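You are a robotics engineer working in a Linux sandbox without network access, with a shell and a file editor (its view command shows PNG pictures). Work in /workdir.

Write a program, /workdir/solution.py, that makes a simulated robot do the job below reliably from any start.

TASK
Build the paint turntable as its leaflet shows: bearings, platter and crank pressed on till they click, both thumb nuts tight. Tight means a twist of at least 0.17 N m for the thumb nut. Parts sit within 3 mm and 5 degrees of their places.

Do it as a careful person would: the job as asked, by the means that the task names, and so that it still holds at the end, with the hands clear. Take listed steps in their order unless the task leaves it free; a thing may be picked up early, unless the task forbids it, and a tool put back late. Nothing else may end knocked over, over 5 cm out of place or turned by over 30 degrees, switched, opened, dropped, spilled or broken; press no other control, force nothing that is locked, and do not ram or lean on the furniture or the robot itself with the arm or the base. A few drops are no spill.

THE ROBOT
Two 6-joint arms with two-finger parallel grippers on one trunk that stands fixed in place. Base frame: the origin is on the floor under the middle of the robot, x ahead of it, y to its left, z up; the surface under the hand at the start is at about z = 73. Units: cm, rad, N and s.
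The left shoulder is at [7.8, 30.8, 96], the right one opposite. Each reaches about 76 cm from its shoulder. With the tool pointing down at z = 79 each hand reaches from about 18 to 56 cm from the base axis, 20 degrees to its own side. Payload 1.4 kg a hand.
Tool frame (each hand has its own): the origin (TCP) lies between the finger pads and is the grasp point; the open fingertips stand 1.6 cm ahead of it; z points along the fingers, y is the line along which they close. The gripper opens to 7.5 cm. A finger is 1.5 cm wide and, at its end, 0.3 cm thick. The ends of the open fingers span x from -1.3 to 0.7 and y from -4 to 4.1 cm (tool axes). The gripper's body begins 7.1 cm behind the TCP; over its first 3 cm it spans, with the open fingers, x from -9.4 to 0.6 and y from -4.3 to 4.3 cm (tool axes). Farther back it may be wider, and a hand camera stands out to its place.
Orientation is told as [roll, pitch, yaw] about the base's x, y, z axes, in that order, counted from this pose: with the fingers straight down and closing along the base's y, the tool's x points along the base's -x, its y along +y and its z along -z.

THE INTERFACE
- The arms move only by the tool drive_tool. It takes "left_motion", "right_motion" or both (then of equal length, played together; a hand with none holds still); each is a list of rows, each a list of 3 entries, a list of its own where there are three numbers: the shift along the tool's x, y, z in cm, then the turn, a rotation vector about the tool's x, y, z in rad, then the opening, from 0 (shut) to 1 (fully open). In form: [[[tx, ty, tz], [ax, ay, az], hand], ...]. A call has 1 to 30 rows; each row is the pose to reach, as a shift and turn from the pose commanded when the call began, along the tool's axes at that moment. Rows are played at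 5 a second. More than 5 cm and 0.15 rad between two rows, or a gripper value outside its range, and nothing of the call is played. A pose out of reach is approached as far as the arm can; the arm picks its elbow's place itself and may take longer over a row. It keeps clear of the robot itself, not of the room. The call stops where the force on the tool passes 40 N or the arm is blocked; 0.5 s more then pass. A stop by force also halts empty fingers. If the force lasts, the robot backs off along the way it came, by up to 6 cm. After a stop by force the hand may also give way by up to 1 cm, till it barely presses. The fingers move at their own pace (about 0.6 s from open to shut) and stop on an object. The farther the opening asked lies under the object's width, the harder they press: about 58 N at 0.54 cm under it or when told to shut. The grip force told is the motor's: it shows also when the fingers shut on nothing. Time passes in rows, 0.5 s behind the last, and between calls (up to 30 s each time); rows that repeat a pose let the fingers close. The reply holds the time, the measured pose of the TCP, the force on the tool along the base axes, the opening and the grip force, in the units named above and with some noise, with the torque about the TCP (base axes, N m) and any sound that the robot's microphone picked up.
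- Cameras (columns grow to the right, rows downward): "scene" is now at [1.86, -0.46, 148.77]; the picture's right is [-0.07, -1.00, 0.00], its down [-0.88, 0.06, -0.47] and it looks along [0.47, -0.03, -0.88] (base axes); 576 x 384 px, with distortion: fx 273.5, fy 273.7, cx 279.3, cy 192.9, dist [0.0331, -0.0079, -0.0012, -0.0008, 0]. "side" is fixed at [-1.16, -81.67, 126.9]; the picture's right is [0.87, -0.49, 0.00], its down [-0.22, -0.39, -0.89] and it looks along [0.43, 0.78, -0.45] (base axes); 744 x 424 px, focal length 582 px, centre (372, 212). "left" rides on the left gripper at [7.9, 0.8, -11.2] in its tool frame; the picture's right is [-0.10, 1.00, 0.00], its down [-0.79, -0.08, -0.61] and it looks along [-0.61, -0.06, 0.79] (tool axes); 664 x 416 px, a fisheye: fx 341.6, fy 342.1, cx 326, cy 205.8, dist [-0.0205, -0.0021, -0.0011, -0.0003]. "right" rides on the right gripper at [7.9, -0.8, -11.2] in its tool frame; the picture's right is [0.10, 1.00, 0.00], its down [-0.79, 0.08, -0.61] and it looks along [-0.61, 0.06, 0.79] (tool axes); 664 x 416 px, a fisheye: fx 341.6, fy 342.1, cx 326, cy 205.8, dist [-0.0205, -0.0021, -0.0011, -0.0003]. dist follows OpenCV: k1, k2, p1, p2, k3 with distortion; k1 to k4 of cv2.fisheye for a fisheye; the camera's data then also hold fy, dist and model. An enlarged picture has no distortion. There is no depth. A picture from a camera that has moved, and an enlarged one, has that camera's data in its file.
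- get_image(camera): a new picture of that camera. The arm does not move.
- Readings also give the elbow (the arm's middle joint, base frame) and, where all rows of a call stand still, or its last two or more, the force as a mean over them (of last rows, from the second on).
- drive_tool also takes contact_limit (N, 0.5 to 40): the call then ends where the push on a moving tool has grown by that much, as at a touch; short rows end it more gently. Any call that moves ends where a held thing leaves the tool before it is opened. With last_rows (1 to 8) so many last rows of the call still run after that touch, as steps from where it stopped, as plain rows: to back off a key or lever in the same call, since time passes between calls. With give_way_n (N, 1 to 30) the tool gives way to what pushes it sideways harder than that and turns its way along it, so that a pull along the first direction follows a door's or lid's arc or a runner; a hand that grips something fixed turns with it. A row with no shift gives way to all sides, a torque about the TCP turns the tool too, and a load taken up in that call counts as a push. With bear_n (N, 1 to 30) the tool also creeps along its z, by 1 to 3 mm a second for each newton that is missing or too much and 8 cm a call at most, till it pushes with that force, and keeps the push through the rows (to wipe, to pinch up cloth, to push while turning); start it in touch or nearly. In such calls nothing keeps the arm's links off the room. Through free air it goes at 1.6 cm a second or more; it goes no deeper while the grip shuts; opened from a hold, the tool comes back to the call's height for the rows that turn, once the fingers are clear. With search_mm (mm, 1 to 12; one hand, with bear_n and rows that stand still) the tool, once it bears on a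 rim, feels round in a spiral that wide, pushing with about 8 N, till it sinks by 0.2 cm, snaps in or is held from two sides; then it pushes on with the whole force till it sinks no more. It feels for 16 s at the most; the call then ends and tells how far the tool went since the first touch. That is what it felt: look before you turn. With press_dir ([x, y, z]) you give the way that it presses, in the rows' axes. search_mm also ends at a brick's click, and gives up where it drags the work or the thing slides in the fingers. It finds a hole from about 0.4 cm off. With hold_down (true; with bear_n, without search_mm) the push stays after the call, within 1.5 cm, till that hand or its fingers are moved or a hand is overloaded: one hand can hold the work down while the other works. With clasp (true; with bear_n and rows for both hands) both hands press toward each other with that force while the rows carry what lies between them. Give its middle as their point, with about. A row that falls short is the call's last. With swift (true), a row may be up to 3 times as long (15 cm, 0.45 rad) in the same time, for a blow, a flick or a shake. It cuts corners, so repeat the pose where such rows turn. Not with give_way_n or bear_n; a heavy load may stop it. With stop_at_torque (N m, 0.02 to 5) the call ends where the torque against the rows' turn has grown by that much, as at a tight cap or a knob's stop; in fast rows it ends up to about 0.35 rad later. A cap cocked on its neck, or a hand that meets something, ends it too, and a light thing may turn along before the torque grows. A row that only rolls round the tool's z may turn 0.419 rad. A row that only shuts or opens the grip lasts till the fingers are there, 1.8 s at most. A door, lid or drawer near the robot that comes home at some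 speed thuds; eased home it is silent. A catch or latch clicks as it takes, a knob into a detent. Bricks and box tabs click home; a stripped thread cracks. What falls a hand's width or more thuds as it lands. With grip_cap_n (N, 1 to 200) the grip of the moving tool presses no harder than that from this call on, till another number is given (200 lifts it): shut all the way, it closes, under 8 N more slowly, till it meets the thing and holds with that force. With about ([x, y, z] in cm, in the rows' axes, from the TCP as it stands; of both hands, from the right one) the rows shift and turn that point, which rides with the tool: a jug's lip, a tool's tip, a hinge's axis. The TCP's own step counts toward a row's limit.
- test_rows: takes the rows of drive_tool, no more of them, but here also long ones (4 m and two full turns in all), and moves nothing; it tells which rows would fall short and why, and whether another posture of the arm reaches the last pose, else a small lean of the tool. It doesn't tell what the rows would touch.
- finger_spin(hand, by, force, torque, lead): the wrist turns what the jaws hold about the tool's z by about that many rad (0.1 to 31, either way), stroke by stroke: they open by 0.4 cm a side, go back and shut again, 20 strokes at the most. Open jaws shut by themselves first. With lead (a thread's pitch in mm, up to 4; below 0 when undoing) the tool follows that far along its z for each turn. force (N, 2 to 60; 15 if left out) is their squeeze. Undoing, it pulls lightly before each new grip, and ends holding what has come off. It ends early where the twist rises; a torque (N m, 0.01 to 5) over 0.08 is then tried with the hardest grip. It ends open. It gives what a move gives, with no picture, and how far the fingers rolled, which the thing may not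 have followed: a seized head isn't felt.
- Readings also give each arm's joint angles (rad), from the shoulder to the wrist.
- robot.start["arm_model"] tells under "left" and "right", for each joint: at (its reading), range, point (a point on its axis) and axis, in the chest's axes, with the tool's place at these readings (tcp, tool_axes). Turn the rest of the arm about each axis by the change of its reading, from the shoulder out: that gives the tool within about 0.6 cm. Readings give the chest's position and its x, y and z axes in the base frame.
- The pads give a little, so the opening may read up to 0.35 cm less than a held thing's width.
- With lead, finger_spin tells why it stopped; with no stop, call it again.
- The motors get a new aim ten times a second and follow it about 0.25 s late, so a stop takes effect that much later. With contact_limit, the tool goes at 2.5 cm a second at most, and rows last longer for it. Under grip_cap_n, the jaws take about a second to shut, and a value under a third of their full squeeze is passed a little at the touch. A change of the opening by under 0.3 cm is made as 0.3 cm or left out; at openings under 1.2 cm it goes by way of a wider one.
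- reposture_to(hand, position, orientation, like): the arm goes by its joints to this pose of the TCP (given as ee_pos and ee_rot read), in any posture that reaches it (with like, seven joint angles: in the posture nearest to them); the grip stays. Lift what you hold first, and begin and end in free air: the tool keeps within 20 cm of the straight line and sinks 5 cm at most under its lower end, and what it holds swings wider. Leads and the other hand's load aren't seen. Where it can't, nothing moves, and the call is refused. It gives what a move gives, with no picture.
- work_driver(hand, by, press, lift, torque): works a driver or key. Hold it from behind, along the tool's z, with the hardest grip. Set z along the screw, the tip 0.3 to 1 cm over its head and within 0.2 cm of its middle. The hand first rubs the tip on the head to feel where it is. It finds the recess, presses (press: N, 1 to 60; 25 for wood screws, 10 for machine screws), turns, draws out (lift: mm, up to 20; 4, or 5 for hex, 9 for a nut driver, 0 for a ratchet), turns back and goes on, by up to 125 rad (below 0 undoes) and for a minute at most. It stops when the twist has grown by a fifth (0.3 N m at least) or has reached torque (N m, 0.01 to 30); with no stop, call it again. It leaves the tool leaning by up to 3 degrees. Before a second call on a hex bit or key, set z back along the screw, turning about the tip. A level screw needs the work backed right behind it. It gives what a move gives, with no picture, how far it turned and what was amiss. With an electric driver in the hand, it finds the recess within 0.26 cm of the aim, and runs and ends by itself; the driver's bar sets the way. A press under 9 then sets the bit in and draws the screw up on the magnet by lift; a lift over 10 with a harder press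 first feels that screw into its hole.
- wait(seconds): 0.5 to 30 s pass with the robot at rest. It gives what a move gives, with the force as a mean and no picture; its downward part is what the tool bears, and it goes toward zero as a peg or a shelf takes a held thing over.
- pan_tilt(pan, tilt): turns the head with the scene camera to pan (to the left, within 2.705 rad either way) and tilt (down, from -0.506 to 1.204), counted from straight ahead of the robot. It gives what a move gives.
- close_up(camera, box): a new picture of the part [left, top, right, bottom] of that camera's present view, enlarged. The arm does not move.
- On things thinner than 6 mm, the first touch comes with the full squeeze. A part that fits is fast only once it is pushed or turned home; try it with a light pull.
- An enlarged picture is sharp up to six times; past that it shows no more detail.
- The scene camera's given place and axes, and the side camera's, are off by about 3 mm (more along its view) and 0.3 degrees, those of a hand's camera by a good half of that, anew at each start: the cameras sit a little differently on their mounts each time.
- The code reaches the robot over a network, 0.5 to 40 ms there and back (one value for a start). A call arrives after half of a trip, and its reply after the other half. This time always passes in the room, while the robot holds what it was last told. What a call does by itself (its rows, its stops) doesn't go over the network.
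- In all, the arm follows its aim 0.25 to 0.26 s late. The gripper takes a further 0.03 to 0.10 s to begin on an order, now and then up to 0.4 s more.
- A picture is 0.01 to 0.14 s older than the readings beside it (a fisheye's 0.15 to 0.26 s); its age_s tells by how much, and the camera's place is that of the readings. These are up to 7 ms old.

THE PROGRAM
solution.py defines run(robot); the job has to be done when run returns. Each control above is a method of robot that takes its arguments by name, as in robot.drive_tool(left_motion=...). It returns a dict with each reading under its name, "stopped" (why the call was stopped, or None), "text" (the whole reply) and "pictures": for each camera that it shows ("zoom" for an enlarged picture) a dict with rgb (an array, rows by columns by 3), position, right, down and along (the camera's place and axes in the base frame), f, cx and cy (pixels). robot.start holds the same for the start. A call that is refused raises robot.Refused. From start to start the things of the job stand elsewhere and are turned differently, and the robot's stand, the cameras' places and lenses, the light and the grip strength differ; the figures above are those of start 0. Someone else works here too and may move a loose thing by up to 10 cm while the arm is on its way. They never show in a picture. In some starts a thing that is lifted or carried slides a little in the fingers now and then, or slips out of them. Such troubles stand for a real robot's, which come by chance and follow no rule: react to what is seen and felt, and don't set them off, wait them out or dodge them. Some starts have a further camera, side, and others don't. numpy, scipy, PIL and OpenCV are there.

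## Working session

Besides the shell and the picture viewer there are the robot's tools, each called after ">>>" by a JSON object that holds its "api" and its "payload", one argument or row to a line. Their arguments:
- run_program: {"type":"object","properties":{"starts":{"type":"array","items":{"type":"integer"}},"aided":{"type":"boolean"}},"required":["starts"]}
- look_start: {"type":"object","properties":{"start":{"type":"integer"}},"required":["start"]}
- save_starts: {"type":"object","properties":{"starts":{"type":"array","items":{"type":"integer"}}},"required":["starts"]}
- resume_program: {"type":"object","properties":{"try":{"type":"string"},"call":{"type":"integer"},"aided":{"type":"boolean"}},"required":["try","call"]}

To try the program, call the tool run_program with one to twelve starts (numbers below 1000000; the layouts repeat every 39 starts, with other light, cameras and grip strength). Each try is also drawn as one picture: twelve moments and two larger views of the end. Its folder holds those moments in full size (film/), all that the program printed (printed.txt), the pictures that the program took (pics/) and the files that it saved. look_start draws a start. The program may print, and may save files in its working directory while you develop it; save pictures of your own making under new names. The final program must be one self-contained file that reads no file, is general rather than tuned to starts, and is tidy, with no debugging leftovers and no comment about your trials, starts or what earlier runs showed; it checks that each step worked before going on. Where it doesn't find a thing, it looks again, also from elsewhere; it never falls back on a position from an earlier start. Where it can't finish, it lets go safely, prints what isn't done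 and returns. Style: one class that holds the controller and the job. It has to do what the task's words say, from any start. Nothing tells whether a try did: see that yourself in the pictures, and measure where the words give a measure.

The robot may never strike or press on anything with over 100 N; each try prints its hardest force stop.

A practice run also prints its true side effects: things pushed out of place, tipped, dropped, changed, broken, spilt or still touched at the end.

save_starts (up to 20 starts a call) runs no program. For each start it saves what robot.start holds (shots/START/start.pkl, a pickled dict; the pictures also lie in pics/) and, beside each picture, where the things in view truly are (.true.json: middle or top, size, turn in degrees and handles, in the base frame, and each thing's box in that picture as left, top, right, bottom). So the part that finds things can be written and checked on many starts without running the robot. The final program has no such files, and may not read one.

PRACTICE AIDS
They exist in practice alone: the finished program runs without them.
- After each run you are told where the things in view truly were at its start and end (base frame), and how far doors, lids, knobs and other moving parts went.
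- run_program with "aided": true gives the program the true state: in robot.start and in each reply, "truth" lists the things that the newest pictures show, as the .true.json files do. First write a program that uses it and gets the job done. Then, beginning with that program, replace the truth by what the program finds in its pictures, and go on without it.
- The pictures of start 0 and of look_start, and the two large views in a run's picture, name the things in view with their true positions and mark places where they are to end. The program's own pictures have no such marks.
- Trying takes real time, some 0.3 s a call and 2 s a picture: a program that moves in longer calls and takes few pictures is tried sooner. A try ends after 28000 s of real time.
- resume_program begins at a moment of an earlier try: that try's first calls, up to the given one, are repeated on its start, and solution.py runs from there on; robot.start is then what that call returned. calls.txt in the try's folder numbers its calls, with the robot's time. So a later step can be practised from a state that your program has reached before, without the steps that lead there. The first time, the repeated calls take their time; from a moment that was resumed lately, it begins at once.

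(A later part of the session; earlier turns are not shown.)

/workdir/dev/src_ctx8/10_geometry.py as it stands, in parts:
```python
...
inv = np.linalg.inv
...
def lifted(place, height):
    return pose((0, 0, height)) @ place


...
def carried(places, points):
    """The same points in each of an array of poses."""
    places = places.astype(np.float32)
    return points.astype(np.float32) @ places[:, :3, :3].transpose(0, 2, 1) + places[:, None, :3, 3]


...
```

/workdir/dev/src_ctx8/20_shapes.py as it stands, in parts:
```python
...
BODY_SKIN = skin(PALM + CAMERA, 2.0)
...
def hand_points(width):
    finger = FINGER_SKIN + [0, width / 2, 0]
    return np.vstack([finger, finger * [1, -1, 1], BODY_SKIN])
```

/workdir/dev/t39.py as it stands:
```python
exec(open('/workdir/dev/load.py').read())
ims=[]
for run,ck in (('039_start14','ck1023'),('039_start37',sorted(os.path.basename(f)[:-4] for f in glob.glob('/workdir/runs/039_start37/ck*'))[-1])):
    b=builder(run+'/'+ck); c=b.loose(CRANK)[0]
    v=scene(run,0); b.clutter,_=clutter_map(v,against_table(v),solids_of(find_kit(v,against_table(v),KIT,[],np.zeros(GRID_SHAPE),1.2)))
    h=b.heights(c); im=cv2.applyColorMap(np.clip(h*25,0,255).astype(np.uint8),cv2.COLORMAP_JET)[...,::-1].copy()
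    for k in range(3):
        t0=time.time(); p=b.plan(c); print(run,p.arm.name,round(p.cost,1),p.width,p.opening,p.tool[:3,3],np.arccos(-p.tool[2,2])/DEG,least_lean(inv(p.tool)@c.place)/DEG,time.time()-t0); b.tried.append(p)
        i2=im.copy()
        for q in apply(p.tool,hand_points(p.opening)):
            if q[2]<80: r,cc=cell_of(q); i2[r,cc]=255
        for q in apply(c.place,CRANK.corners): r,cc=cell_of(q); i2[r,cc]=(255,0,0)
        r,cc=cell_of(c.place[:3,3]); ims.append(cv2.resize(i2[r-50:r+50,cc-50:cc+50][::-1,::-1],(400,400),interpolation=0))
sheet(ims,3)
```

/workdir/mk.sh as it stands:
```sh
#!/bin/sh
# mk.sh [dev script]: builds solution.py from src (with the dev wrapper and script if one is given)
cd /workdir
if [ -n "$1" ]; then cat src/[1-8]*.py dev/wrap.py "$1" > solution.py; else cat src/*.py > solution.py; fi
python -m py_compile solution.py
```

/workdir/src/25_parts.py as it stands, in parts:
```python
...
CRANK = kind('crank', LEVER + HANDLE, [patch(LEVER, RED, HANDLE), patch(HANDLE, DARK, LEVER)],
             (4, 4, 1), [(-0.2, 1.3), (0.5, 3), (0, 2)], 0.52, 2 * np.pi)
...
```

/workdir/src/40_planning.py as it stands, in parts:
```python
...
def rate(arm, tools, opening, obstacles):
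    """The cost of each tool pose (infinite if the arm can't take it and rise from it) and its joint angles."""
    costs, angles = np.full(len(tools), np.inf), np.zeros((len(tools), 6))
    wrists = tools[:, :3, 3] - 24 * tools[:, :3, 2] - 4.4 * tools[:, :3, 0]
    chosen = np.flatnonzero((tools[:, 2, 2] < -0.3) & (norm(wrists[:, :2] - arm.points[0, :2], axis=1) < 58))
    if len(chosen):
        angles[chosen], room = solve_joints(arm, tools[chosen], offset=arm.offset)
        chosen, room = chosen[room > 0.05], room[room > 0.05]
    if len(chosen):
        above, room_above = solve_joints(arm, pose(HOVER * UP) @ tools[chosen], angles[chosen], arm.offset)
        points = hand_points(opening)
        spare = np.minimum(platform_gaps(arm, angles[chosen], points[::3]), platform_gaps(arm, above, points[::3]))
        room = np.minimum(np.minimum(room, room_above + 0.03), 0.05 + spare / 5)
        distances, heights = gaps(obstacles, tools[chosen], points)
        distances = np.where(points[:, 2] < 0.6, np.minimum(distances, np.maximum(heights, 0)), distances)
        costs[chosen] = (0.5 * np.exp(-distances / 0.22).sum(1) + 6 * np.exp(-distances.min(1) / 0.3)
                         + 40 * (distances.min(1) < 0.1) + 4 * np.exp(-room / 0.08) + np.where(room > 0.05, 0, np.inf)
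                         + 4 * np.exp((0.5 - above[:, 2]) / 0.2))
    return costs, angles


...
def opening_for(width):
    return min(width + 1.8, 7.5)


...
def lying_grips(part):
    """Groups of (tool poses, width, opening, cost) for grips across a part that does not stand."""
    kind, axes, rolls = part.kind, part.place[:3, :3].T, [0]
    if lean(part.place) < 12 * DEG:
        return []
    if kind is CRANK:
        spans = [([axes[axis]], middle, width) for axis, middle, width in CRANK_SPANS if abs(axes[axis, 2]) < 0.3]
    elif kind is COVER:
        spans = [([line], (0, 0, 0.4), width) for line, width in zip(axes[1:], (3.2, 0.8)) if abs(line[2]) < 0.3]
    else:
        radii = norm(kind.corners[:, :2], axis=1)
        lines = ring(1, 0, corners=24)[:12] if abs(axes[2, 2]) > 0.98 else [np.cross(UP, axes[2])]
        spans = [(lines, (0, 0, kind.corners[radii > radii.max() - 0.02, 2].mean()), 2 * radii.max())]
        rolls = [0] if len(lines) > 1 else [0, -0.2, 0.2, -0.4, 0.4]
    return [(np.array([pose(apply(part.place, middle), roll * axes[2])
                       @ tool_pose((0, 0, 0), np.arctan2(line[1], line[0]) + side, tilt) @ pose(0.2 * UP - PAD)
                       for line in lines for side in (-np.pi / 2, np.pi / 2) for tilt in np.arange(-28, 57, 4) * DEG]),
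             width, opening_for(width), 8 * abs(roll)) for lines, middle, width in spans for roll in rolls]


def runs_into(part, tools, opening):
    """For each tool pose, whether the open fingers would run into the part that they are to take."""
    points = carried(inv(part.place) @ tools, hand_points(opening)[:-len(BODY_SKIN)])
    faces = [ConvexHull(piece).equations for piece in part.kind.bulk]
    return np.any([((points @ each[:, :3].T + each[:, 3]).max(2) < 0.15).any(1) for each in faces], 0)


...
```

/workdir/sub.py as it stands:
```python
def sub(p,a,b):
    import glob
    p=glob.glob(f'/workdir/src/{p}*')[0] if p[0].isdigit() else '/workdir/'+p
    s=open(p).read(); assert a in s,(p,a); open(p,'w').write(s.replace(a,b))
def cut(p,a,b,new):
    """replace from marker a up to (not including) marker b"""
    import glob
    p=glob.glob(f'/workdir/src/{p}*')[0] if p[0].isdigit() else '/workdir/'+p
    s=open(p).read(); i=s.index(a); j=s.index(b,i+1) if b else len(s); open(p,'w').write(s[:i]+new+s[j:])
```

View /workdir/pics/m.png

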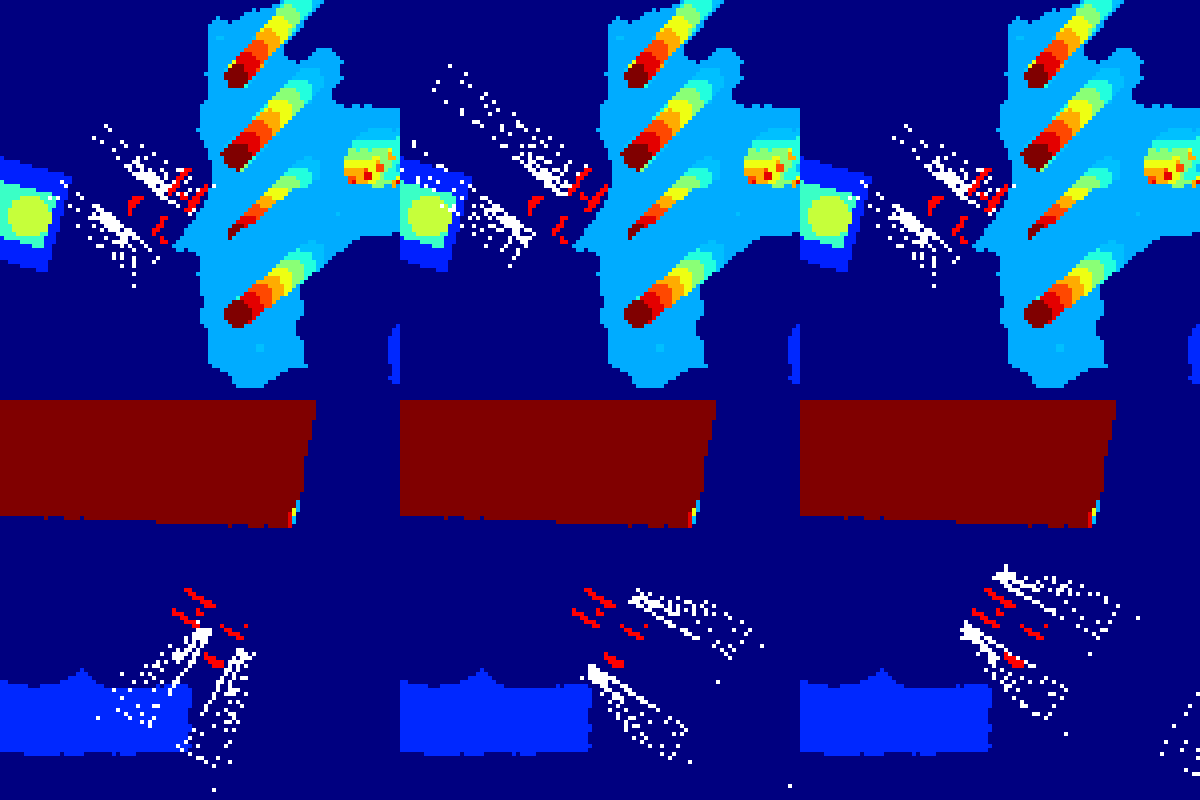

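```bash
cd /workdir && python - <<'EOF'
from sub import *
sub('40',"""    points = carried(inv(part.place) @ tools, hand_points(opening)[:-len(BODY_SKIN)])
""","""    points = hand_points(opening)
    points = np.hstack([carried(inv(part.place) @ lifted(tools, height), points[points[:, 2] > -2.5]) for height in (0, 0.7)])
""")
sub('40',"width, opening_for(width), 8 * abs(roll)) for lines","width, opening_for(width), 8 * abs(roll) + 8 * (kind is CRANK and width < 1.5))\n            for lines")
EOF
python dev/t39.py; (python dev/t20.py 0 1 2 3 4 5 6 > /tmp/a & python dev/t20.py 7 8 9 10 11 12 21 > /tmp/b; wait; cat /tmp/a /tmp/b); (python dev/t35.py '03[89]*' 0 2 > /tmp/a & python dev/t35.py '03[89]*' 1 2 > /tmp/b; wait; cat /tmp/a /tmp/b)
```

```text
039_start14 right 25.2 1.26 3.06 [ 42.36 -37.39  74.94] 20.00000000000001 69.66791964226877 0.48160290718078613
039_start14 right 36.8 1.26 3.06 [ 42.56 -37.13  74.82] 0.0 49.66802349686975 0.41832685470581055
039_start14 right 48.6 1.26 3.06 [ 42.36 -37.39  74.94] 20.00000000000001 69.66791964226877 0.4174835681915283
039_start37 right 22.6 3 4.8 [ 66.44 -11.45  74.75] 48.00000000000002 89.88186480598296 0.4002077579498291
039_start37 right 28.8 1.26 2.16 [ 65.55 -10.16  74.75] 48.00000000000002 17.88121828764314 0.409252405166626
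039_start37 right 30.8 1.6 3.4000000000000004 [68.48 -9.49 74.69] 51.99999999999999 89.88301871088917 0.4109625816345215
0: beR2 beR5 be- blR2 yeR81[r6 w4.4 l9]R1 grR1 slR1 slR2 coR2 thR1/r5n21t0 thR2/r5n21t0 plL3 cr[r17 w1.6 l90][l6 w4.5 l12]R2 14s
1: beR6 beR5 beR4 blR9 yeL8 grR3 slL6 sl[l6 w1.6 l0]R3 coR6 thR7/l17n9t40 thR3/r9n17t24 plR5 cr[r17 w3.0 l91][r6 w4.5 l17]R4 14s
2: beL3 beR3 beL4 blR7 yeL7 grL4 slL3 slR1 coR4 thL4/l9n17t24 thR2/r5n21t8 plL7 cr[r6 w4.5 l16]R2 4s
3: beR2 beL10 be- blR3 yeR1 grR6 slL5 slL11 coR2 thR2/r6n21t8 thR3/r5n21t0 plR2 cr[r6 w4.5 l15]R2 3s
4: beR3 beL7 be- blR2 yeR2 grR5 slL3 slR2 coR3 thR3/l10n17t24 thR3/r6n21t8 plL4 cr[r17 w1.6 l90][r6 w4.5 l16]R2 14s
5: beR2 beR3 beR6 blR5 yeR2 grR5 slR1 slL4 coR2 thR1/r5n21t0 thR2/r5n21t8 plR8 cr[r17 w3.0 l90][r6 w4.5 l16]R2 14s
6: beR2 beR2 beR9 blR1 yeR1 grR1 slL2 slR5 coR2 thR1/r5n21t0 thR1/r5n21t0 plR1 cr[r6 w4.5 l15]R1 4s
7: beR2 beR2 beR2 blR1 yeR1 grR1 slR1 slR1 coR2 thR1/r5n21t0 thR14/r5n21t0 plL2 cr[r6 w4.5 l15]R2 5s
8: beR2 beR2 beR2 blR1 yeR2 grR4 slR1 slR7 coR2 thR1/r5n21t0 thR2/r5n21t0 plR2 cr[r6 w4.5 l16]R1 4s
9: beR2 beR3 beR3 blR1 yeR3 grR1 slR1 slR1 coR2 thR2/r5n21t0 thR4/r5n21t0 plR6 cr[r17 w1.6 l90][r6 w4.5 l16]R1 13s
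10: beR2 beR2 beR3 blR8 yeR2 grR1 slR1 slR3 coR2 thR1/r5n21t8 thR2/r5n21t0 plR4 cr[r19 w3.0 l90][r6 w4.5 l12]R1 13s
11: beR2 beR3 beR16 blR1 yeR1 grR1 slR2 slR7 coR2 thR1/r5n21t0 thR1/r5n21t0 plR1 cr[r6 w4.5 l16]R1 5s
12: beL2 beL4 beR7 blR2 yeR1 grR1 slL1 slL9 coR2 thR1/r5n21t0 thR2/r5n21t0 plL1 cr[l8 w4.5 l17]R2 5s
21: beR3 beR2 beL5 blR3 yeR1 gr[l10 w3.2 l40]R2 slR3 slR1 coR2 thR4/l7n21t16 thR1/r5n21t0 plL3 cr[r6 w4.5 l11]R1 6s
0: 13 4s
2: 14 4s
4: 13 4s
6: 14 4s
8: 14 4s
10: 14 4s
12: 14 5s
1: 14 4s
26: 14 4s
35: 14 5s
5: 14 4s
10: 14 4s
14: 14 5s
3: 13 4s
37: 14 4s
8: 14 4s
base [0.53 0.55 0.59]
cover [0.48 0.49 0.52]
blue gear [0.63 0.65 0.7 ]
yellow gear [0.46 0.49 0.56]
green gear [0.56 0.59 0.63]
platter [0.48 0.49 0.52]
crank [0.65 0.66 0.7 ]
bearing [0.42 0.55 0.61]
sleeve [0.63 0.66 0.73]
thumb nut [0.58 0.6  0.63]
1: 14 4s
3: 13 4s
5: 14 4s
7: bl64?(0.2,14/22,y98) 14 3s
9: 14 4s
11: 14 3s
21: 14 4s
21: 14 4s
3: 13 4s
37: 14 4s
0: 13 4s
11: 14 4s
16: 13 5s
34: 14 5s
6: bl64?(0.3,12/22,y-170) 14 4s
9: 14 5s
base [0.54 0.55 0.61]
cover [0.46 0.47 0.51]
blue gear [0.64 0.65 0.7 ]
yellow gear [0.54 0.54 0.56]
green gear [0.55 0.58 0.61]
platter [0.47 0.47 0.51]
crank [0.63 0.69 0.7 ]
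bearing [0.37 0.54 0.61]
sleeve [0.65 0.67 0.75]
thumb nut [0.56 0.59 0.63]
```

```bash
cd /workdir && ./mk.sh dev/x5.py && cat dev/x5.py; df -h /workdir | tail -1; du -sh runs
```

```text
def run(robot):
    t0 = time.time()
    try: Builder(_Robot(robot)).build()
    except Exception: log(traceback.format_exc()); raise
    finally: log('real', round(time.time() - t0), 'cpu', round(time.process_time()), 'rss', __import__('resource').getrusage(0).ru_maxrss // 1000)
/dev/vda        252G  8.4G   73G  11% /
6.4G	runs
```

>>> {"api": "run_program", "payload": {
  "starts": [13,15,17,18,19,20,22,23,24,53,76,55]
}}

```text
start 13: the program ran to its end; ended at 1508 s after 1035 calls; force stops 0; side effects: none; picture: runs/040_start13/film.png
truly, at the start (base frame, cm): turntable base middle [34.3, -4.9, 75.8], turned -87.0 degrees; blue gear middle [38.9, 18.5, 75.3], turned -164.0 degrees; yellow gear middle [44.0, 0.5, 74.7], turned 175.0 degrees; green gear middle [35.0, 10.8, 75.3], turned -124.0 degrees; spacer sleeve middle [41.9, -17.1, 74.0], turned -71.0 degrees; spacer sleeve middle [44.4, -21.4, 74.0], turned 53.0 degrees; clear cover middle [27.0, -9.3, 74.6], turned -90.0 degrees; ball bearing middle [55.9, 9.0, 73.4], turned -161.0 degrees; ball bearing middle [23.9, 8.9, 73.4], turned -151.0 degrees; ball bearing middle [46.1, 11.3, 73.4], turned -173.0 degrees; thumb nut middle [42.8, -30.1, 73.7], turned -22.0 degrees; thumb nut middle [34.1, -23.4, 73.7], turned -62.0 degrees; white platter middle [53.5, 15.9, 74.0], turned 167.0 degrees; red crank middle [47.2, -8.7, 73.9], turned -114.0 degrees; blue pipe middle [31.5, -38.5, 78.1], turned 90.0 degrees; white pipe middle [36.5, -38.5, 78.1], turned 90.0 degrees
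truly, at the end (base frame, cm): turntable base middle [34.4, -4.8, 75.8], turned -85.0 degrees; blue gear middle [34.0, -0.6, 76.5], turned 149.0 degrees; yellow gear middle [34.4, -5.2, 75.8], turned 159.0 degrees; green gear middle [34.8, -8.6, 76.5], turned -165.0 degrees; spacer sleeve middle [35.2, -14.3, 75.6], turned -53.0 degrees; spacer sleeve middle [33.5, 4.6, 75.6], turned 76.0 degrees; clear cover middle [34.3, -4.8, 77.0], turned -85.0 degrees; ball bearing middle [34.7, -8.6, 74.5], turned 157.0 degrees; ball bearing middle [34.0, -0.6, 74.5], turned 118.0 degrees; ball bearing middle [34.4, -5.2, 74.5], turned -160.0 degrees; thumb nut middle [33.6, 4.6, 78.1], turned -102.0 degrees; thumb nut middle [35.2, -14.2, 78.1], turned -53.0 degrees; white platter middle [34.0, -0.6, 78.7], turned 154.0 degrees; red crank middle [35.1, -7.4, 79.1], turned 75.0 degrees; blue valve middle [28.2, -55.6, 76.2], turned -145.0 degrees; orange valve middle [28.0, -62.8, 76.2], turned -110.0 degrees
[1035] The turntable is built.

start 15: the program ran to its end; ended at 1430 s after 970 calls; force stops 0; side effects: none; picture: runs/040_start15/film.png
truly, at the start (base frame, cm): turntable base middle [35.6, -5.2, 75.8], turned -84.0 degrees; blue gear middle [47.4, 2.3, 75.3], turned 46.0 degrees; yellow gear middle [44.1, 13.0, 74.7], turned 17.0 degrees; green gear middle [27.5, -24.0, 75.3], turned -36.0 degrees; spacer sleeve middle [46.2, -4.0, 74.0], turned 154.0 degrees; spacer sleeve middle [27.7, 14.4, 74.0], turned 161.0 degrees; clear cover middle [27.0, -4.3, 74.6], turned -90.0 degrees; ball bearing middle [36.9, 17.6, 73.4], turned -2.0 degrees; ball bearing middle [55.8, 21.6, 73.4], turned -166.0 degrees; ball bearing middle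 [28.4, 9.8, 73.4], turned -85.0 degrees; thumb nut middle [47.4, -21.1, 73.7], turned -156.0 degrees; thumb nut middle [33.3, -20.0, 73.7], turned -72.0 degrees; white platter middle [54.3, 14.4, 74.0], turned -15.0 degrees; red crank middle [51.2, -27.7, 73.9], turned 152.0 degrees; blue pipe middle [31.5, -33.5, 78.1], turned 90.0 degrees; white pipe middle [36.5, -33.5, 78.1], turned 90.0 degrees
truly, at the end (base frame, cm): turntable base middle [35.3, -5.3, 75.8], turned -83.0 degrees; blue gear middle [34.8, -1.0, 76.5], turned 59.0 degrees; yellow gear middle [35.3, -5.7, 75.8], turned -11.0 degrees; green gear middle [35.8, -9.0, 76.5], turned -44.0 degrees; spacer sleeve middle [36.4, -14.7, 75.6], turned -126.0 degrees; spacer sleeve middle [34.2, 4.1, 75.6], turned -145.0 degrees; clear cover middle [35.3, -5.2, 77.0], turned -83.0 degrees; ball bearing middle [35.4, -5.7, 74.5], turned 35.0 degrees; ball bearing middle [35.8, -9.1, 74.5], turned 131.0 degrees; ball bearing middle [34.8, -1.0, 74.5], turned -177.0 degrees; thumb nut middle [36.4, -14.6, 78.1], turned 103.0 degrees; thumb nut middle [34.2, 4.1, 78.1], turned -108.0 degrees; white platter middle [34.8, -1.0, 78.7], turned -6.0 degrees; red crank middle [36.1, -7.7, 79.1], turned 76.0 degrees; orange valve middle [28.0, -57.8, 76.2], turned -110.0 degrees; blue valve middle [28.2, -50.6, 76.2], turned -145.0 degrees
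[475] Setback: the thumb nut is not where it was.
[970] The turntable is built.

start 17: the program ran to its end; ended at 1616 s after 1141 calls; force stops 0; side effects: none; picture: runs/040_start17/film.png
truly, at the start (base frame, cm): turntable base middle [39.7, -17.8, 75.8], turned 86.0 degrees; blue gear middle [52.0, -14.0, 76.0], turned -90.0 degrees; yellow gear middle [54.8, 3.8, 74.7], turned -89.0 degrees; green gear middle [56.9, -38.4, 75.3], turned 112.0 degrees; spacer sleeve middle [31.3, -4.7, 74.0], turned -77.0 degrees; spacer sleeve middle [46.2, 5.8, 74.0], turned 149.0 degrees; clear cover middle [27.0, -14.3, 74.6], turned -90.0 degrees; ball bearing middle [25.1, 0.7, 73.4], turned -84.0 degrees; ball bearing middle [22.2, 8.3, 73.4], turned -87.0 degrees; ball bearing middle [50.2, 10.7, 73.4], turned -71.0 degrees; thumb nut middle [29.3, -32.1, 73.7], turned 135.0 degrees; thumb nut middle [34.9, -32.7, 73.7], turned -57.0 degrees; white platter middle [39.4, 4.3, 74.0], turned 131.0 degrees; red crank middle [47.3, -33.2, 73.9], turned -150.0 degrees; blue pipe middle [31.5, -43.5, 78.1], turned 90.0 degrees; white pipe middle [36.5, -43.5, 78.1], turned 90.0 degrees
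truly, at the end (base frame, cm): turntable base middle [39.7, -17.8, 75.8], turned 85.0 degrees; blue gear middle [39.3, -22.0, 76.5], turned -168.0 degrees; yellow gear middle [39.8, -17.4, 75.8], turned -138.0 degrees; green gear middle [40.1, -14.0, 76.5], turned -151.0 degrees; spacer sleeve middle [38.8, -27.2, 75.6], turned -115.0 degrees; spacer sleeve middle [40.6, -8.4, 75.6], turned -70.0 degrees; clear cover middle [39.7, -17.8, 77.0], turned 85.0 degrees; ball bearing middle [39.3, -22.1, 74.5], turned 37.0 degrees; ball bearing middle [39.7, -17.4, 74.5], turned -52.0 degrees; ball bearing middle [40.1, -14.0, 74.5], turned -67.0 degrees; thumb nut middle [38.8, -27.2, 78.1], turned -154.0 degrees; thumb nut middle [40.6, -8.4, 78.1], turned -45.0 degrees; white platter middle [39.3, -22.0, 78.7], turned -172.0 degrees; red crank middle [41.2, -14.6, 79.1], turned -29.0 degrees; blue valve middle [28.2, -60.6, 76.2], turned -145.0 degrees; stop cap middle [29.5, -54.0, 74.5], turned 90.0 degrees
[111] Setback: the bearing does not sit at its place.
[284] Setback: the bearing is not where it was.
[1141] The turntable is built.

start 18: the program ran to its end; ended at 1373 s after 948 calls; force stops 0; side effects: none; picture: runs/040_start18/film.png
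truly, at the start (base frame, cm): turntable base middle [41.4, -13.5, 75.8], turned 91.0 degrees; blue gear middle [61.2, -36.9, 75.3], turned 94.0 degrees; yellow gear middle [60.0, 0.8, 74.7], turned -23.0 degrees; green gear middle [46.8, -30.8, 75.3], turned 12.0 degrees; spacer sleeve middle [25.4, -16.0, 74.0], turned 137.0 degrees; spacer sleeve middle [26.9, -21.8, 74.0], turned -157.0 degrees; clear cover middle [32.0, -14.3, 74.6], turned -90.0 degrees; ball bearing middle [50.5, 3.3, 73.4], turned -155.0 degrees; ball bearing middle [54.6, 9.7, 73.4], turned -139.0 degrees; ball bearing middle [31.1, 1.4, 73.4], turned -152.0 degrees; thumb nut middle [49.4, -7.0, 73.7], turned 37.0 degrees; thumb nut middle [50.8, -15.4, 73.7], turned 19.0 degrees; white platter middle [39.6, 3.3, 74.0], turned -24.0 degrees; red crank middle [52.0, -29.3, 73.9], turned 95.0 degrees; blue pipe middle [36.5, -43.5, 78.1], turned 90.0 degrees; white pipe middle [41.5, -43.5, 78.1], turned 90.0 degrees
truly, at the end (base frame, cm): turntable base middle [41.4, -13.5, 75.8], turned 91.0 degrees; blue gear middle [41.4, -17.8, 76.5], turned 159.0 degrees; yellow gear middle [41.4, -13.1, 75.8], turned -63.0 degrees; green gear middle [41.3, -9.7, 76.5], turned 68.0 degrees; spacer sleeve middle [41.5, -23.0, 75.6], turned 61.0 degrees; spacer sleeve middle [41.2, -4.0, 75.6], turned 157.0 degrees; clear cover middle [41.4, -13.6, 77.0], turned 91.0 degrees; ball bearing middle [41.4, -13.2, 74.5], turned 179.0 degrees; ball bearing middle [41.3, -9.7, 74.5], turned -151.0 degrees; ball bearing middle [41.4, -17.8, 74.5], turned 116.0 degrees; thumb nut middle [41.6, -23.0, 78.1], turned 95.0 degrees; thumb nut middle [41.2, -4.1, 78.1], turned 7.0 degrees; white platter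 middle [41.4, -17.8, 78.7], turned -29.0 degrees; red crank middle [40.0, -9.9, 79.1], turned -172.0 degrees; blue valve middle [33.2, -60.6, 76.2], turned -145.0 degrees; stop cap middle [34.5, -54.0, 74.5], turned 90.0 degrees
[948] The turntable is built.

start 19: the program ran to its end; ended at 1460 s after 1004 calls; force stops 0; side effects: none; picture: runs/040_start19/film.png
truly, at the start (base frame, cm): turntable base middle [39.3, -10.4, 75.8], turned -94.0 degrees; blue gear middle [41.6, -29.0, 75.3], turned 159.0 degrees; yellow gear middle [47.8, -19.1, 74.7], turned -122.0 degrees; green gear middle [55.4, -22.7, 75.3], turned 74.0 degrees; spacer sleeve middle [22.2, 1.6, 74.0], turned 145.0 degrees; spacer sleeve middle [41.2, 9.4, 74.0], turned -75.0 degrees; clear cover middle [27.0, -9.3, 74.6], turned -90.0 degrees; ball bearing middle [34.9, 6.8, 73.4], turned -141.0 degrees; ball bearing middle [28.9, 15.9, 73.4], turned -118.0 degrees; ball bearing middle [31.7, -3.1, 73.4], turned -12.0 degrees; thumb nut middle [49.5, -25.4, 73.7], turned -18.0 degrees; thumb nut middle [43.2, 5.0, 73.7], turned 74.0 degrees; white platter middle [50.2, 9.5, 74.0], turned 175.0 degrees; red crank middle [56.2, -31.2, 73.9], turned 102.0 degrees; blue pipe middle [31.5, -38.5, 78.1], turned 90.0 degrees; white pipe middle [36.5, -38.5, 78.1], turned 90.0 degrees
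truly, at the end (base frame, cm): turntable base middle [39.1, -10.4, 75.8], turned -96.0 degrees; blue gear middle [39.6, -6.1, 76.5], turned 124.0 degrees; yellow gear middle [39.1, -10.8, 75.8], turned -88.0 degrees; green gear middle [38.7, -14.2, 76.5], turned 83.0 degrees; spacer sleeve middle [38.1, -19.7, 75.6], turned 70.0 degrees; spacer sleeve middle [40.1, -0.9, 75.6], turned -6.0 degrees; clear cover middle [39.1, -10.3, 77.0], turned -96.0 degrees; ball bearing middle [39.6, -6.2, 74.5], turned 113.0 degrees; ball bearing middle [38.7, -14.2, 74.5], turned -123.0 degrees; ball bearing middle [39.1, -10.8, 74.5], turned -38.0 degrees; thumb nut middle [40.2, -1.0, 78.1], turned -118.0 degrees; thumb nut middle [38.1, -19.8, 78.1], turned 29.0 degrees; white platter middle [39.6, -6.1, 78.7], turned -61.0 degrees; red crank middle [39.7, -14.9, 79.1], turned -37.0 degrees; blue valve middle [28.2, -55.6, 76.2], turned -145.0 degrees; orange valve middle [28.0, -62.8, 76.2], turned -110.0 degrees
[1004] The turntable is built.

start 20: the program ran to its end; ended at 1369 s after 977 calls; force stops 0; side effects: none; picture: runs/040_start20/film.png
truly, at the start (base frame, cm): turntable base middle [38.5, -19.3, 75.8], turned -90.0 degrees; blue gear middle [50.4, -40.1, 75.3], turned -6.0 degrees; yellow gear middle [59.0, 0.6, 74.7], turned -49.0 degrees; green gear middle [31.8, -27.8, 75.3], turned 94.0 degrees; spacer sleeve middle [24.5, -1.7, 74.0], turned -40.0 degrees; spacer sleeve middle [22.5, -20.3, 74.0], turned 179.0 degrees; clear cover middle [27.0, -19.3, 74.6], turned -90.0 degrees; ball bearing middle [45.2, -8.2, 73.4], turned 73.0 degrees; ball bearing middle [36.3, 3.3, 73.4], turned 66.0 degrees; ball bearing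 middle [52.4, -1.6, 73.4], turned 100.0 degrees; thumb nut middle [31.5, -9.9, 73.7], turned 107.0 degrees; thumb nut middle [41.8, -34.5, 73.7], turned 177.0 degrees; white platter middle [45.0, -0.2, 74.0], turned -56.0 degrees; red crank middle [27.9, -42.1, 73.9], turned -120.0 degrees; blue pipe middle [31.5, -48.5, 78.1], turned 90.0 degrees; white pipe middle [36.5, -48.5, 78.1], turned 90.0 degrees
truly, at the end (base frame, cm): turntable base middle [38.1, -19.2, 75.8], turned -90.0 degrees; blue gear middle [38.1, -15.0, 76.5], turned -39.0 degrees; yellow gear middle [38.1, -19.6, 75.8], turned -77.0 degrees; green gear middle [38.1, -23.1, 76.5], turned 111.0 degrees; spacer sleeve middle [38.1, -9.7, 75.6], turned -91.0 degrees; spacer sleeve middle [38.0, -28.7, 75.6], turned 93.0 degrees; clear cover middle [38.1, -19.2, 77.0], turned -90.0 degrees; ball bearing middle [38.1, -15.0, 74.5], turned 15.0 degrees; ball bearing middle [38.1, -19.6, 74.5], turned 48.0 degrees; ball bearing middle [38.1, -23.1, 74.5], turned 91.0 degrees; thumb nut middle [38.1, -9.8, 78.1], turned 26.0 degrees; thumb nut middle [38.1, -28.7, 78.1], turned -168.0 degrees; white platter middle [38.1, -15.0, 78.7], turned -45.0 degrees; red crank middle [39.4, -23.3, 79.1], turned -9.0 degrees; blue valve middle [28.2, -65.6, 76.2], turned -145.0 degrees; stop cap middle [29.5, -59.0, 74.5], turned 90.0 degrees
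[977] The turntable is built.

start 22: the program ran to its end; ended at 1480 s after 969 calls; force stops 0; side effects: none; picture: runs/040_start22/film.png
truly, at the start (base frame, cm): turntable base middle [42.2, -10.6, 75.8], turned 88.0 degrees; blue gear middle [52.0, 1.0, 76.0], turned -90.0 degrees; yellow gear middle [55.6, -24.9, 74.7], turned -154.0 degrees; green gear middle [40.3, 18.0, 75.3], turned 152.0 degrees; spacer sleeve middle [29.9, 28.8, 74.0], turned -149.0 degrees; spacer sleeve middle [32.6, -3.6, 74.0], turned -106.0 degrees; clear cover middle [27.2, 1.1, 74.6], turned -88.0 degrees; ball bearing middle [29.2, 16.6, 73.4], turned -68.0 degrees; ball bearing middle [24.3, 25.7, 73.4], turned 100.0 degrees; ball bearing middle [36.4, 23.5, 73.4], turned -114.0 degrees; thumb nut middle [48.5, -16.2, 73.7], turned 180.0 degrees; thumb nut middle [31.2, -12.7, 73.7], turned 0.0 degrees; white platter middle [50.7, 18.7, 74.0], turned -164.0 degrees; red crank middle [54.5, -9.7, 73.9], turned -121.0 degrees; blue pipe middle [31.5, -28.5, 78.1], turned 90.0 degrees; white pipe middle [36.5, -28.5, 78.1], turned 90.0 degrees
truly, at the end (base frame, cm): turntable base middle [42.3, -10.6, 75.8], turned 88.0 degrees; blue gear middle [42.1, -14.8, 76.5], turned -122.0 degrees; yellow gear middle [42.4, -10.1, 75.8], turned -139.0 degrees; green gear middle [42.5, -6.7, 76.5], turned 145.0 degrees; spacer sleeve middle [42.8, -1.1, 75.6], turned 52.0 degrees; spacer sleeve middle [41.9, -20.0, 75.6], turned -137.0 degrees; clear cover middle [42.4, -10.5, 77.0], turned 88.0 degrees; ball bearing middle [42.2, -14.8, 74.5], turned -140.0 degrees; ball bearing middle [42.5, -6.7, 74.5], turned -24.0 degrees; ball bearing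 middle [42.3, -10.2, 74.5], turned -108.0 degrees; thumb nut middle [42.7, -1.1, 78.1], turned -168.0 degrees; thumb nut middle [41.9, -20.0, 78.1], turned 45.0 degrees; white platter middle [42.1, -14.8, 78.7], turned -122.0 degrees; red crank middle [43.7, -6.0, 79.1], turned 27.0 degrees; orange valve middle [28.1, -52.8, 76.2], turned -110.0 degrees; blue valve middle [28.2, -45.6, 76.2], turned -145.0 degrees
[969] The turntable is built.

start 23: the program ran to its end; ended at 819 s after 671 calls; force stops 0; side effects: none; picture: runs/040_start23/film.png
truly, at the start (base frame, cm): turntable base middle [42.1, -3.2, 75.8], turned -98.0 degrees; blue gear middle [57.0, -4.0, 76.0], turned -90.0 degrees; yellow gear middle [60.7, 4.8, 74.6], turned 174.0 degrees; green gear middle [51.2, 9.8, 75.3], turned -90.0 degrees; spacer sleeve middle [47.9, 18.7, 74.0], turned -35.0 degrees; spacer sleeve middle [50.2, -0.9, 74.0], turned 48.0 degrees; clear cover middle [32.7, -4.1, 74.6], turned -91.0 degrees; ball bearing middle [40.0, 19.1, 73.4], turned 69.0 degrees; ball bearing middle [50.6, -9.7, 73.4], turned 47.0 degrees; ball bearing middle [30.0, 11.8, 73.4], turned 29.0 degrees; thumb nut middle [39.8, -18.9, 73.7], turned 134.0 degrees; thumb nut middle [38.9, -27.2, 73.7], turned 102.0 degrees; white platter middle [58.7, 16.6, 74.0], turned -114.0 degrees; red crank middle [61.1, -24.9, 73.9], turned -73.0 degrees; blue valve middle [33.2, -50.6, 76.2], turned -145.0 degrees; stop cap middle [34.5, -44.0, 74.5], turned 90.0 degrees
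truly, at the end (base frame, cm): turntable base middle [42.1, -3.1, 75.8], turned -99.0 degrees; blue gear middle [42.7, 1.1, 76.5], turned -127.0 degrees; yellow gear middle [42.0, -3.6, 75.8], turned -14.0 degrees; green gear middle [41.5, -6.9, 76.5], turned 25.0 degrees; spacer sleeve middle [43.4, 6.2, 75.6], turned 103.0 degrees; spacer sleeve middle [41.6, -12.9, 75.6], turned 40.0 degrees; clear cover middle [32.4, -4.3, 74.6], turned -88.0 degrees; ball bearing middle [42.7, 1.1, 74.5], turned 84.0 degrees; ball bearing middle [41.5, -6.9, 74.5], turned 71.0 degrees; ball bearing middle [42.0, -3.5, 74.5], turned -128.0 degrees; thumb nut middle [39.8, -18.9, 73.7], turned 134.0 degrees; thumb nut middle [38.9, -27.2, 73.7], turned 102.0 degrees; white platter middle [58.7, 16.6, 74.0], turned -114.0 degrees; red crank middle [61.1, -24.9, 73.9], turned -73.0 degrees; orange valve middle [33.1, -57.8, 76.2], turned -110.0 degrees; blue valve middle [33.2, -50.6, 76.2], turned -145.0 degrees
[417] Setback: the green gear is not where it was.
[571] Setback: the sleeve does not sit at its place.
[594] Setback: the sleeve is out of reach.
[604] Setback: the sleeve is not where it was.
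[616] Setback: the sleeve is out of reach.
[623] Setback: the sleeve is out of reach.
[630] Setback: the sleeve is out of reach.
[637] Setback: the sleeve is out of reach.
[652] Setback: the sleeve is not where it was.
[664] Setback: the sleeve is out of reach.
[671] Setback: the sleeve is out of reach.
[671] Not done: sleeve, cover, thumb nut, thumb nut, platter, crank.

start 24: the program ran to its end; ended at 1363 s after 926 calls; force stops 0; side effects: none; picture: runs/040_start24/film.png
truly, at the start (base frame, cm): turntable base middle [48.5, -14.3, 75.8], turned -90.0 degrees; blue gear middle [62.0, -14.0, 76.0], turned -90.0 degrees; yellow gear middle [57.8, -23.2, 74.7], turned -66.0 degrees; green gear middle [65.4, -30.1, 75.3], turned 6.0 degrees; spacer sleeve middle [33.7, 6.5, 74.0], turned -148.0 degrees; spacer sleeve middle [67.6, -10.5, 74.0], turned 42.0 degrees; clear cover middle [37.0, -14.3, 74.6], turned -90.0 degrees; ball bearing middle [56.1, -8.0, 73.4], turned 14.0 degrees; ball bearing middle [68.0, -5.8, 73.4], turned -58.0 degrees; ball bearing middle [55.1, -16.5, 73.4], turned -69.0 degrees; thumb nut middle [32.9, -33.1, 73.7], turned -86.0 degrees; thumb nut middle [42.1, -20.5, 73.7], turned 32.0 degrees; white platter middle [51.0, 5.0, 74.0], turned 70.0 degrees; red crank middle [47.3, -32.2, 73.9], turned -109.0 degrees; blue pipe middle [41.5, -43.5, 78.1], turned 90.0 degrees; white pipe middle [46.5, -43.5, 78.1], turned 90.0 degrees
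truly, at the end (base frame, cm): turntable base middle [48.3, -14.2, 75.8], turned -89.0 degrees; blue gear middle [48.3, -10.0, 76.5], turned -104.0 degrees; yellow gear middle [48.4, -14.6, 75.8], turned -22.0 degrees; green gear middle [48.4, -18.1, 76.5], turned 56.0 degrees; spacer sleeve middle [48.2, -4.8, 75.6], turned 22.0 degrees; spacer sleeve middle [48.5, -23.7, 75.6], turned 10.0 degrees; clear cover middle [48.3, -14.2, 77.0], turned -89.0 degrees; ball bearing middle [48.3, -14.6, 74.5], turned 4.0 degrees; ball bearing middle [48.4, -18.0, 74.5], turned -87.0 degrees; ball bearing middle [48.3, -9.9, 74.5], turned -100.0 degrees; thumb nut middle [48.2, -4.7, 78.1], turned 2.0 degrees; thumb nut middle [48.4, -23.6, 78.1], turned 22.0 degrees; white platter middle [48.3, -10.0, 78.7], turned 130.0 degrees; red crank middle [49.8, -18.3, 79.1], turned -8.0 degrees; blue valve middle [38.2, -60.6, 76.2], turned -145.0 degrees; stop cap middle [39.5, -54.0, 74.5], turned 90.0 degrees
[335] Setback: the fingers miss the green gear.
[926] The turntable is built.

start 53: the program ran to its end; ended at 1460 s after 983 calls; force stops 0; side effects: none; picture: runs/040_start53/film.png
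truly, at the start (base frame, cm): turntable base middle [45.1, -21.2, 75.8], turned -104.0 degrees; blue gear middle [62.4, -23.7, 75.3], turned 97.0 degrees; yellow gear middle [61.2, -5.3, 74.6], turned -144.0 degrees; green gear middle [45.4, 3.5, 75.3], turned -162.0 degrees; spacer sleeve middle [40.1, -1.4, 74.0], turned 66.0 degrees; spacer sleeve middle [63.1, -11.0, 74.0], turned 53.0 degrees; clear cover middle [32.1, -14.5, 74.6], turned -90.0 degrees; ball bearing middle [34.8, -29.4, 73.4], turned -14.0 degrees; ball bearing middle [36.7, 6.8, 73.4], turned -138.0 degrees; ball bearing middle [30.0, 0.7, 73.4], turned -178.0 degrees; thumb nut middle [59.5, -35.2, 73.7], turned 84.0 degrees; thumb nut middle [31.1, -36.2, 73.7], turned -67.0 degrees; white platter middle [53.1, 8.8, 74.0], turned -78.0 degrees; red crank middle [43.6, -38.8, 73.9], turned 142.0 degrees; blue pipe middle [36.5, -43.5, 78.1], turned 90.0 degrees; white pipe middle [41.5, -43.5, 78.1], turned 90.0 degrees
truly, at the end (base frame, cm): turntable base middle [44.8, -21.1, 75.8], turned -105.0 degrees; blue gear middle [45.9, -17.0, 76.5], turned 83.0 degrees; yellow gear middle [44.8, -21.5, 75.8], turned 92.0 degrees; green gear middle [43.9, -24.9, 76.5], turned 171.0 degrees; spacer sleeve middle [47.3, -12.0, 75.6], turned 90.0 degrees; spacer sleeve middle [42.5, -30.2, 75.6], turned 66.0 degrees; clear cover middle [44.9, -21.2, 77.0], turned -105.0 degrees; ball bearing middle [45.9, -17.0, 74.5], turned -70.0 degrees; ball bearing middle [43.9, -24.8, 74.5], turned 176.0 degrees; ball bearing middle [44.7, -21.5, 74.5], turned 148.0 degrees; thumb nut middle [42.4, -30.2, 78.1], turned 67.0 degrees; thumb nut middle [47.3, -12.0, 78.1], turned -141.0 degrees; white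 platter middle [45.9, -17.0, 78.7], turned 142.0 degrees; red crank middle [45.3, -25.1, 79.1], turned -9.0 degrees; blue valve middle [33.2, -60.6, 76.2], turned -145.0 degrees; stop cap middle [34.5, -54.0, 74.5], turned 90.0 degrees
[983] The turntable is built.

start 76: the program ran to its end; ended at 1554 s after 1015 calls; force stops 0; side effects: none; picture: runs/040_start76/film.png
truly, at the start (base frame, cm): turntable base middle [47.1, 0.6, 75.8], turned -92.0 degrees; blue gear middle [67.4, 1.0, 75.3], turned 97.0 degrees; yellow gear middle [55.5, 16.5, 74.7], turned -169.0 degrees; green gear middle [48.2, 18.5, 75.3], turned 170.0 degrees; spacer sleeve middle [43.5, 19.8, 74.0], turned 167.0 degrees; spacer sleeve middle [32.2, 12.7, 74.0], turned 112.0 degrees; clear cover middle [37.0, 0.7, 74.6], turned -90.0 degrees; ball bearing middle [39.2, 16.4, 73.4], turned -27.0 degrees; ball bearing middle [55.0, 24.0, 73.4], turned 158.0 degrees; ball bearing middle [38.8, 23.9, 73.4], turned 164.0 degrees; thumb nut middle [34.3, -14.8, 73.7], turned 29.0 degrees; thumb nut middle [45.7, -17.7, 73.7], turned -114.0 degrees; white platter middle [63.5, 23.0, 74.0], turned -171.0 degrees; red crank middle [67.4, -9.6, 73.9], turned -122.0 degrees; blue valve middle [38.2, -45.6, 76.2], turned -145.0 degrees; stop cap middle [39.5, -39.0, 74.5], turned 90.0 degrees
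truly, at the end (base frame, cm): turntable base middle [47.4, 0.6, 75.8], turned -91.0 degrees; blue gear middle [47.5, 4.9, 76.5], turned 48.0 degrees; yellow gear middle [47.4, 0.2, 75.8], turned -155.0 degrees; green gear middle [47.4, -3.2, 76.5], turned -66.0 degrees; spacer sleeve middle [47.5, 10.0, 75.6], turned -42.0 degrees; spacer sleeve middle [47.3, -8.9, 75.6], turned -58.0 degrees; clear cover middle [47.5, 0.6, 77.0], turned -91.0 degrees; ball bearing middle [47.4, 0.2, 74.5], turned -64.0 degrees; ball bearing middle [47.4, -3.2, 74.5], turned 177.0 degrees; ball bearing middle [47.5, 4.8, 74.5], turned 16.0 degrees; thumb nut middle [47.6, 10.0, 78.1], turned 76.0 degrees; thumb nut middle [47.3, -8.9, 78.1], turned -129.0 degrees; white platter middle [47.5, 4.9, 78.7], turned -74.0 degrees; red crank middle [46.6, -4.2, 79.1], turned -130.0 degrees; orange valve middle [38.0, -52.8, 76.2], turned -110.0 degrees; blue valve middle [38.2, -45.6, 76.2], turned -145.0 degrees
[1015] The turntable is built.

start 55: the program ran to its end; ended at 1622 s after 1096 calls; force stops 0; side effects: none; picture: runs/040_start55/film.png
truly, at the start (base frame, cm): turntable base middle [47.8, 0.5, 75.8], turned -90.0 degrees; blue gear middle [34.8, 24.3, 75.4], turned 102.0 degrees; yellow gear middle [47.6, 21.7, 74.7], turned 153.0 degrees; green gear middle [66.3, -5.0, 75.3], turned -136.0 degrees; spacer sleeve middle [53.5, -14.6, 74.0], turned -87.0 degrees; spacer sleeve middle [42.7, 15.1, 74.0], turned 54.0 degrees; clear cover middle [37.0, 0.8, 74.6], turned -90.0 degrees; ball bearing middle [54.4, 20.8, 73.4], turned -56.0 degrees; ball bearing middle [34.8, 24.3, 73.4], turned 116.0 degrees; ball bearing middle [56.4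, 9.9, 73.4], turned -175.0 degrees; thumb nut middle [67.1, -11.3, 73.7], turned 1.0 degrees; thumb nut middle [62.0, -16.0, 73.7], turned -76.0 degrees; white platter middle [61.1, 22.5, 74.0], turned 86.0 degrees; red crank middle [42.2, -15.7, 73.9], turned -142.0 degrees; orange valve middle [38.1, -52.8, 76.2], turned -110.0 degrees; blue valve middle [38.2, -45.6, 76.2], turned -145.0 degrees
truly, at the end (base frame, cm): turntable base middle [47.8, 0.5, 75.8], turned -89.0 degrees; blue gear middle [47.7, 4.7, 76.5], turned -35.0 degrees; yellow gear middle [47.9, 0.1, 75.8], turned 106.0 degrees; green gear middle [47.9, -3.4, 76.5], turned -173.0 degrees; spacer sleeve middle [48.0, -9.0, 75.6], turned -46.0 degrees; spacer sleeve middle [47.6, 9.9, 75.6], turned 79.0 degrees; clear cover middle [47.8, 0.5, 77.0], turned -88.0 degrees; ball bearing middle [47.7, 4.7, 74.5], turned -55.0 degrees; ball bearing middle [47.8, 0.1, 74.5], turned -164.0 degrees; thumb nut middle [48.0, -9.0, 78.1], turned -19.0 degrees; thumb nut middle [47.6, 9.9, 78.1], turned -95.0 degrees; white platter middle [47.7, 4.7, 78.7], turned 90.0 degrees; red crank middle [46.6, -3.5, 79.1], turned -173.0 degrees; orange valve middle [38.1, -52.8, 76.2], turned -110.0 degrees; blue valve middle [38.2, -45.6, 76.2], turned -145.0 degrees; stop cap middle [39.5, -39.0, 74.5], turned 90.0 degrees
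[1096] The turntable is built.
```

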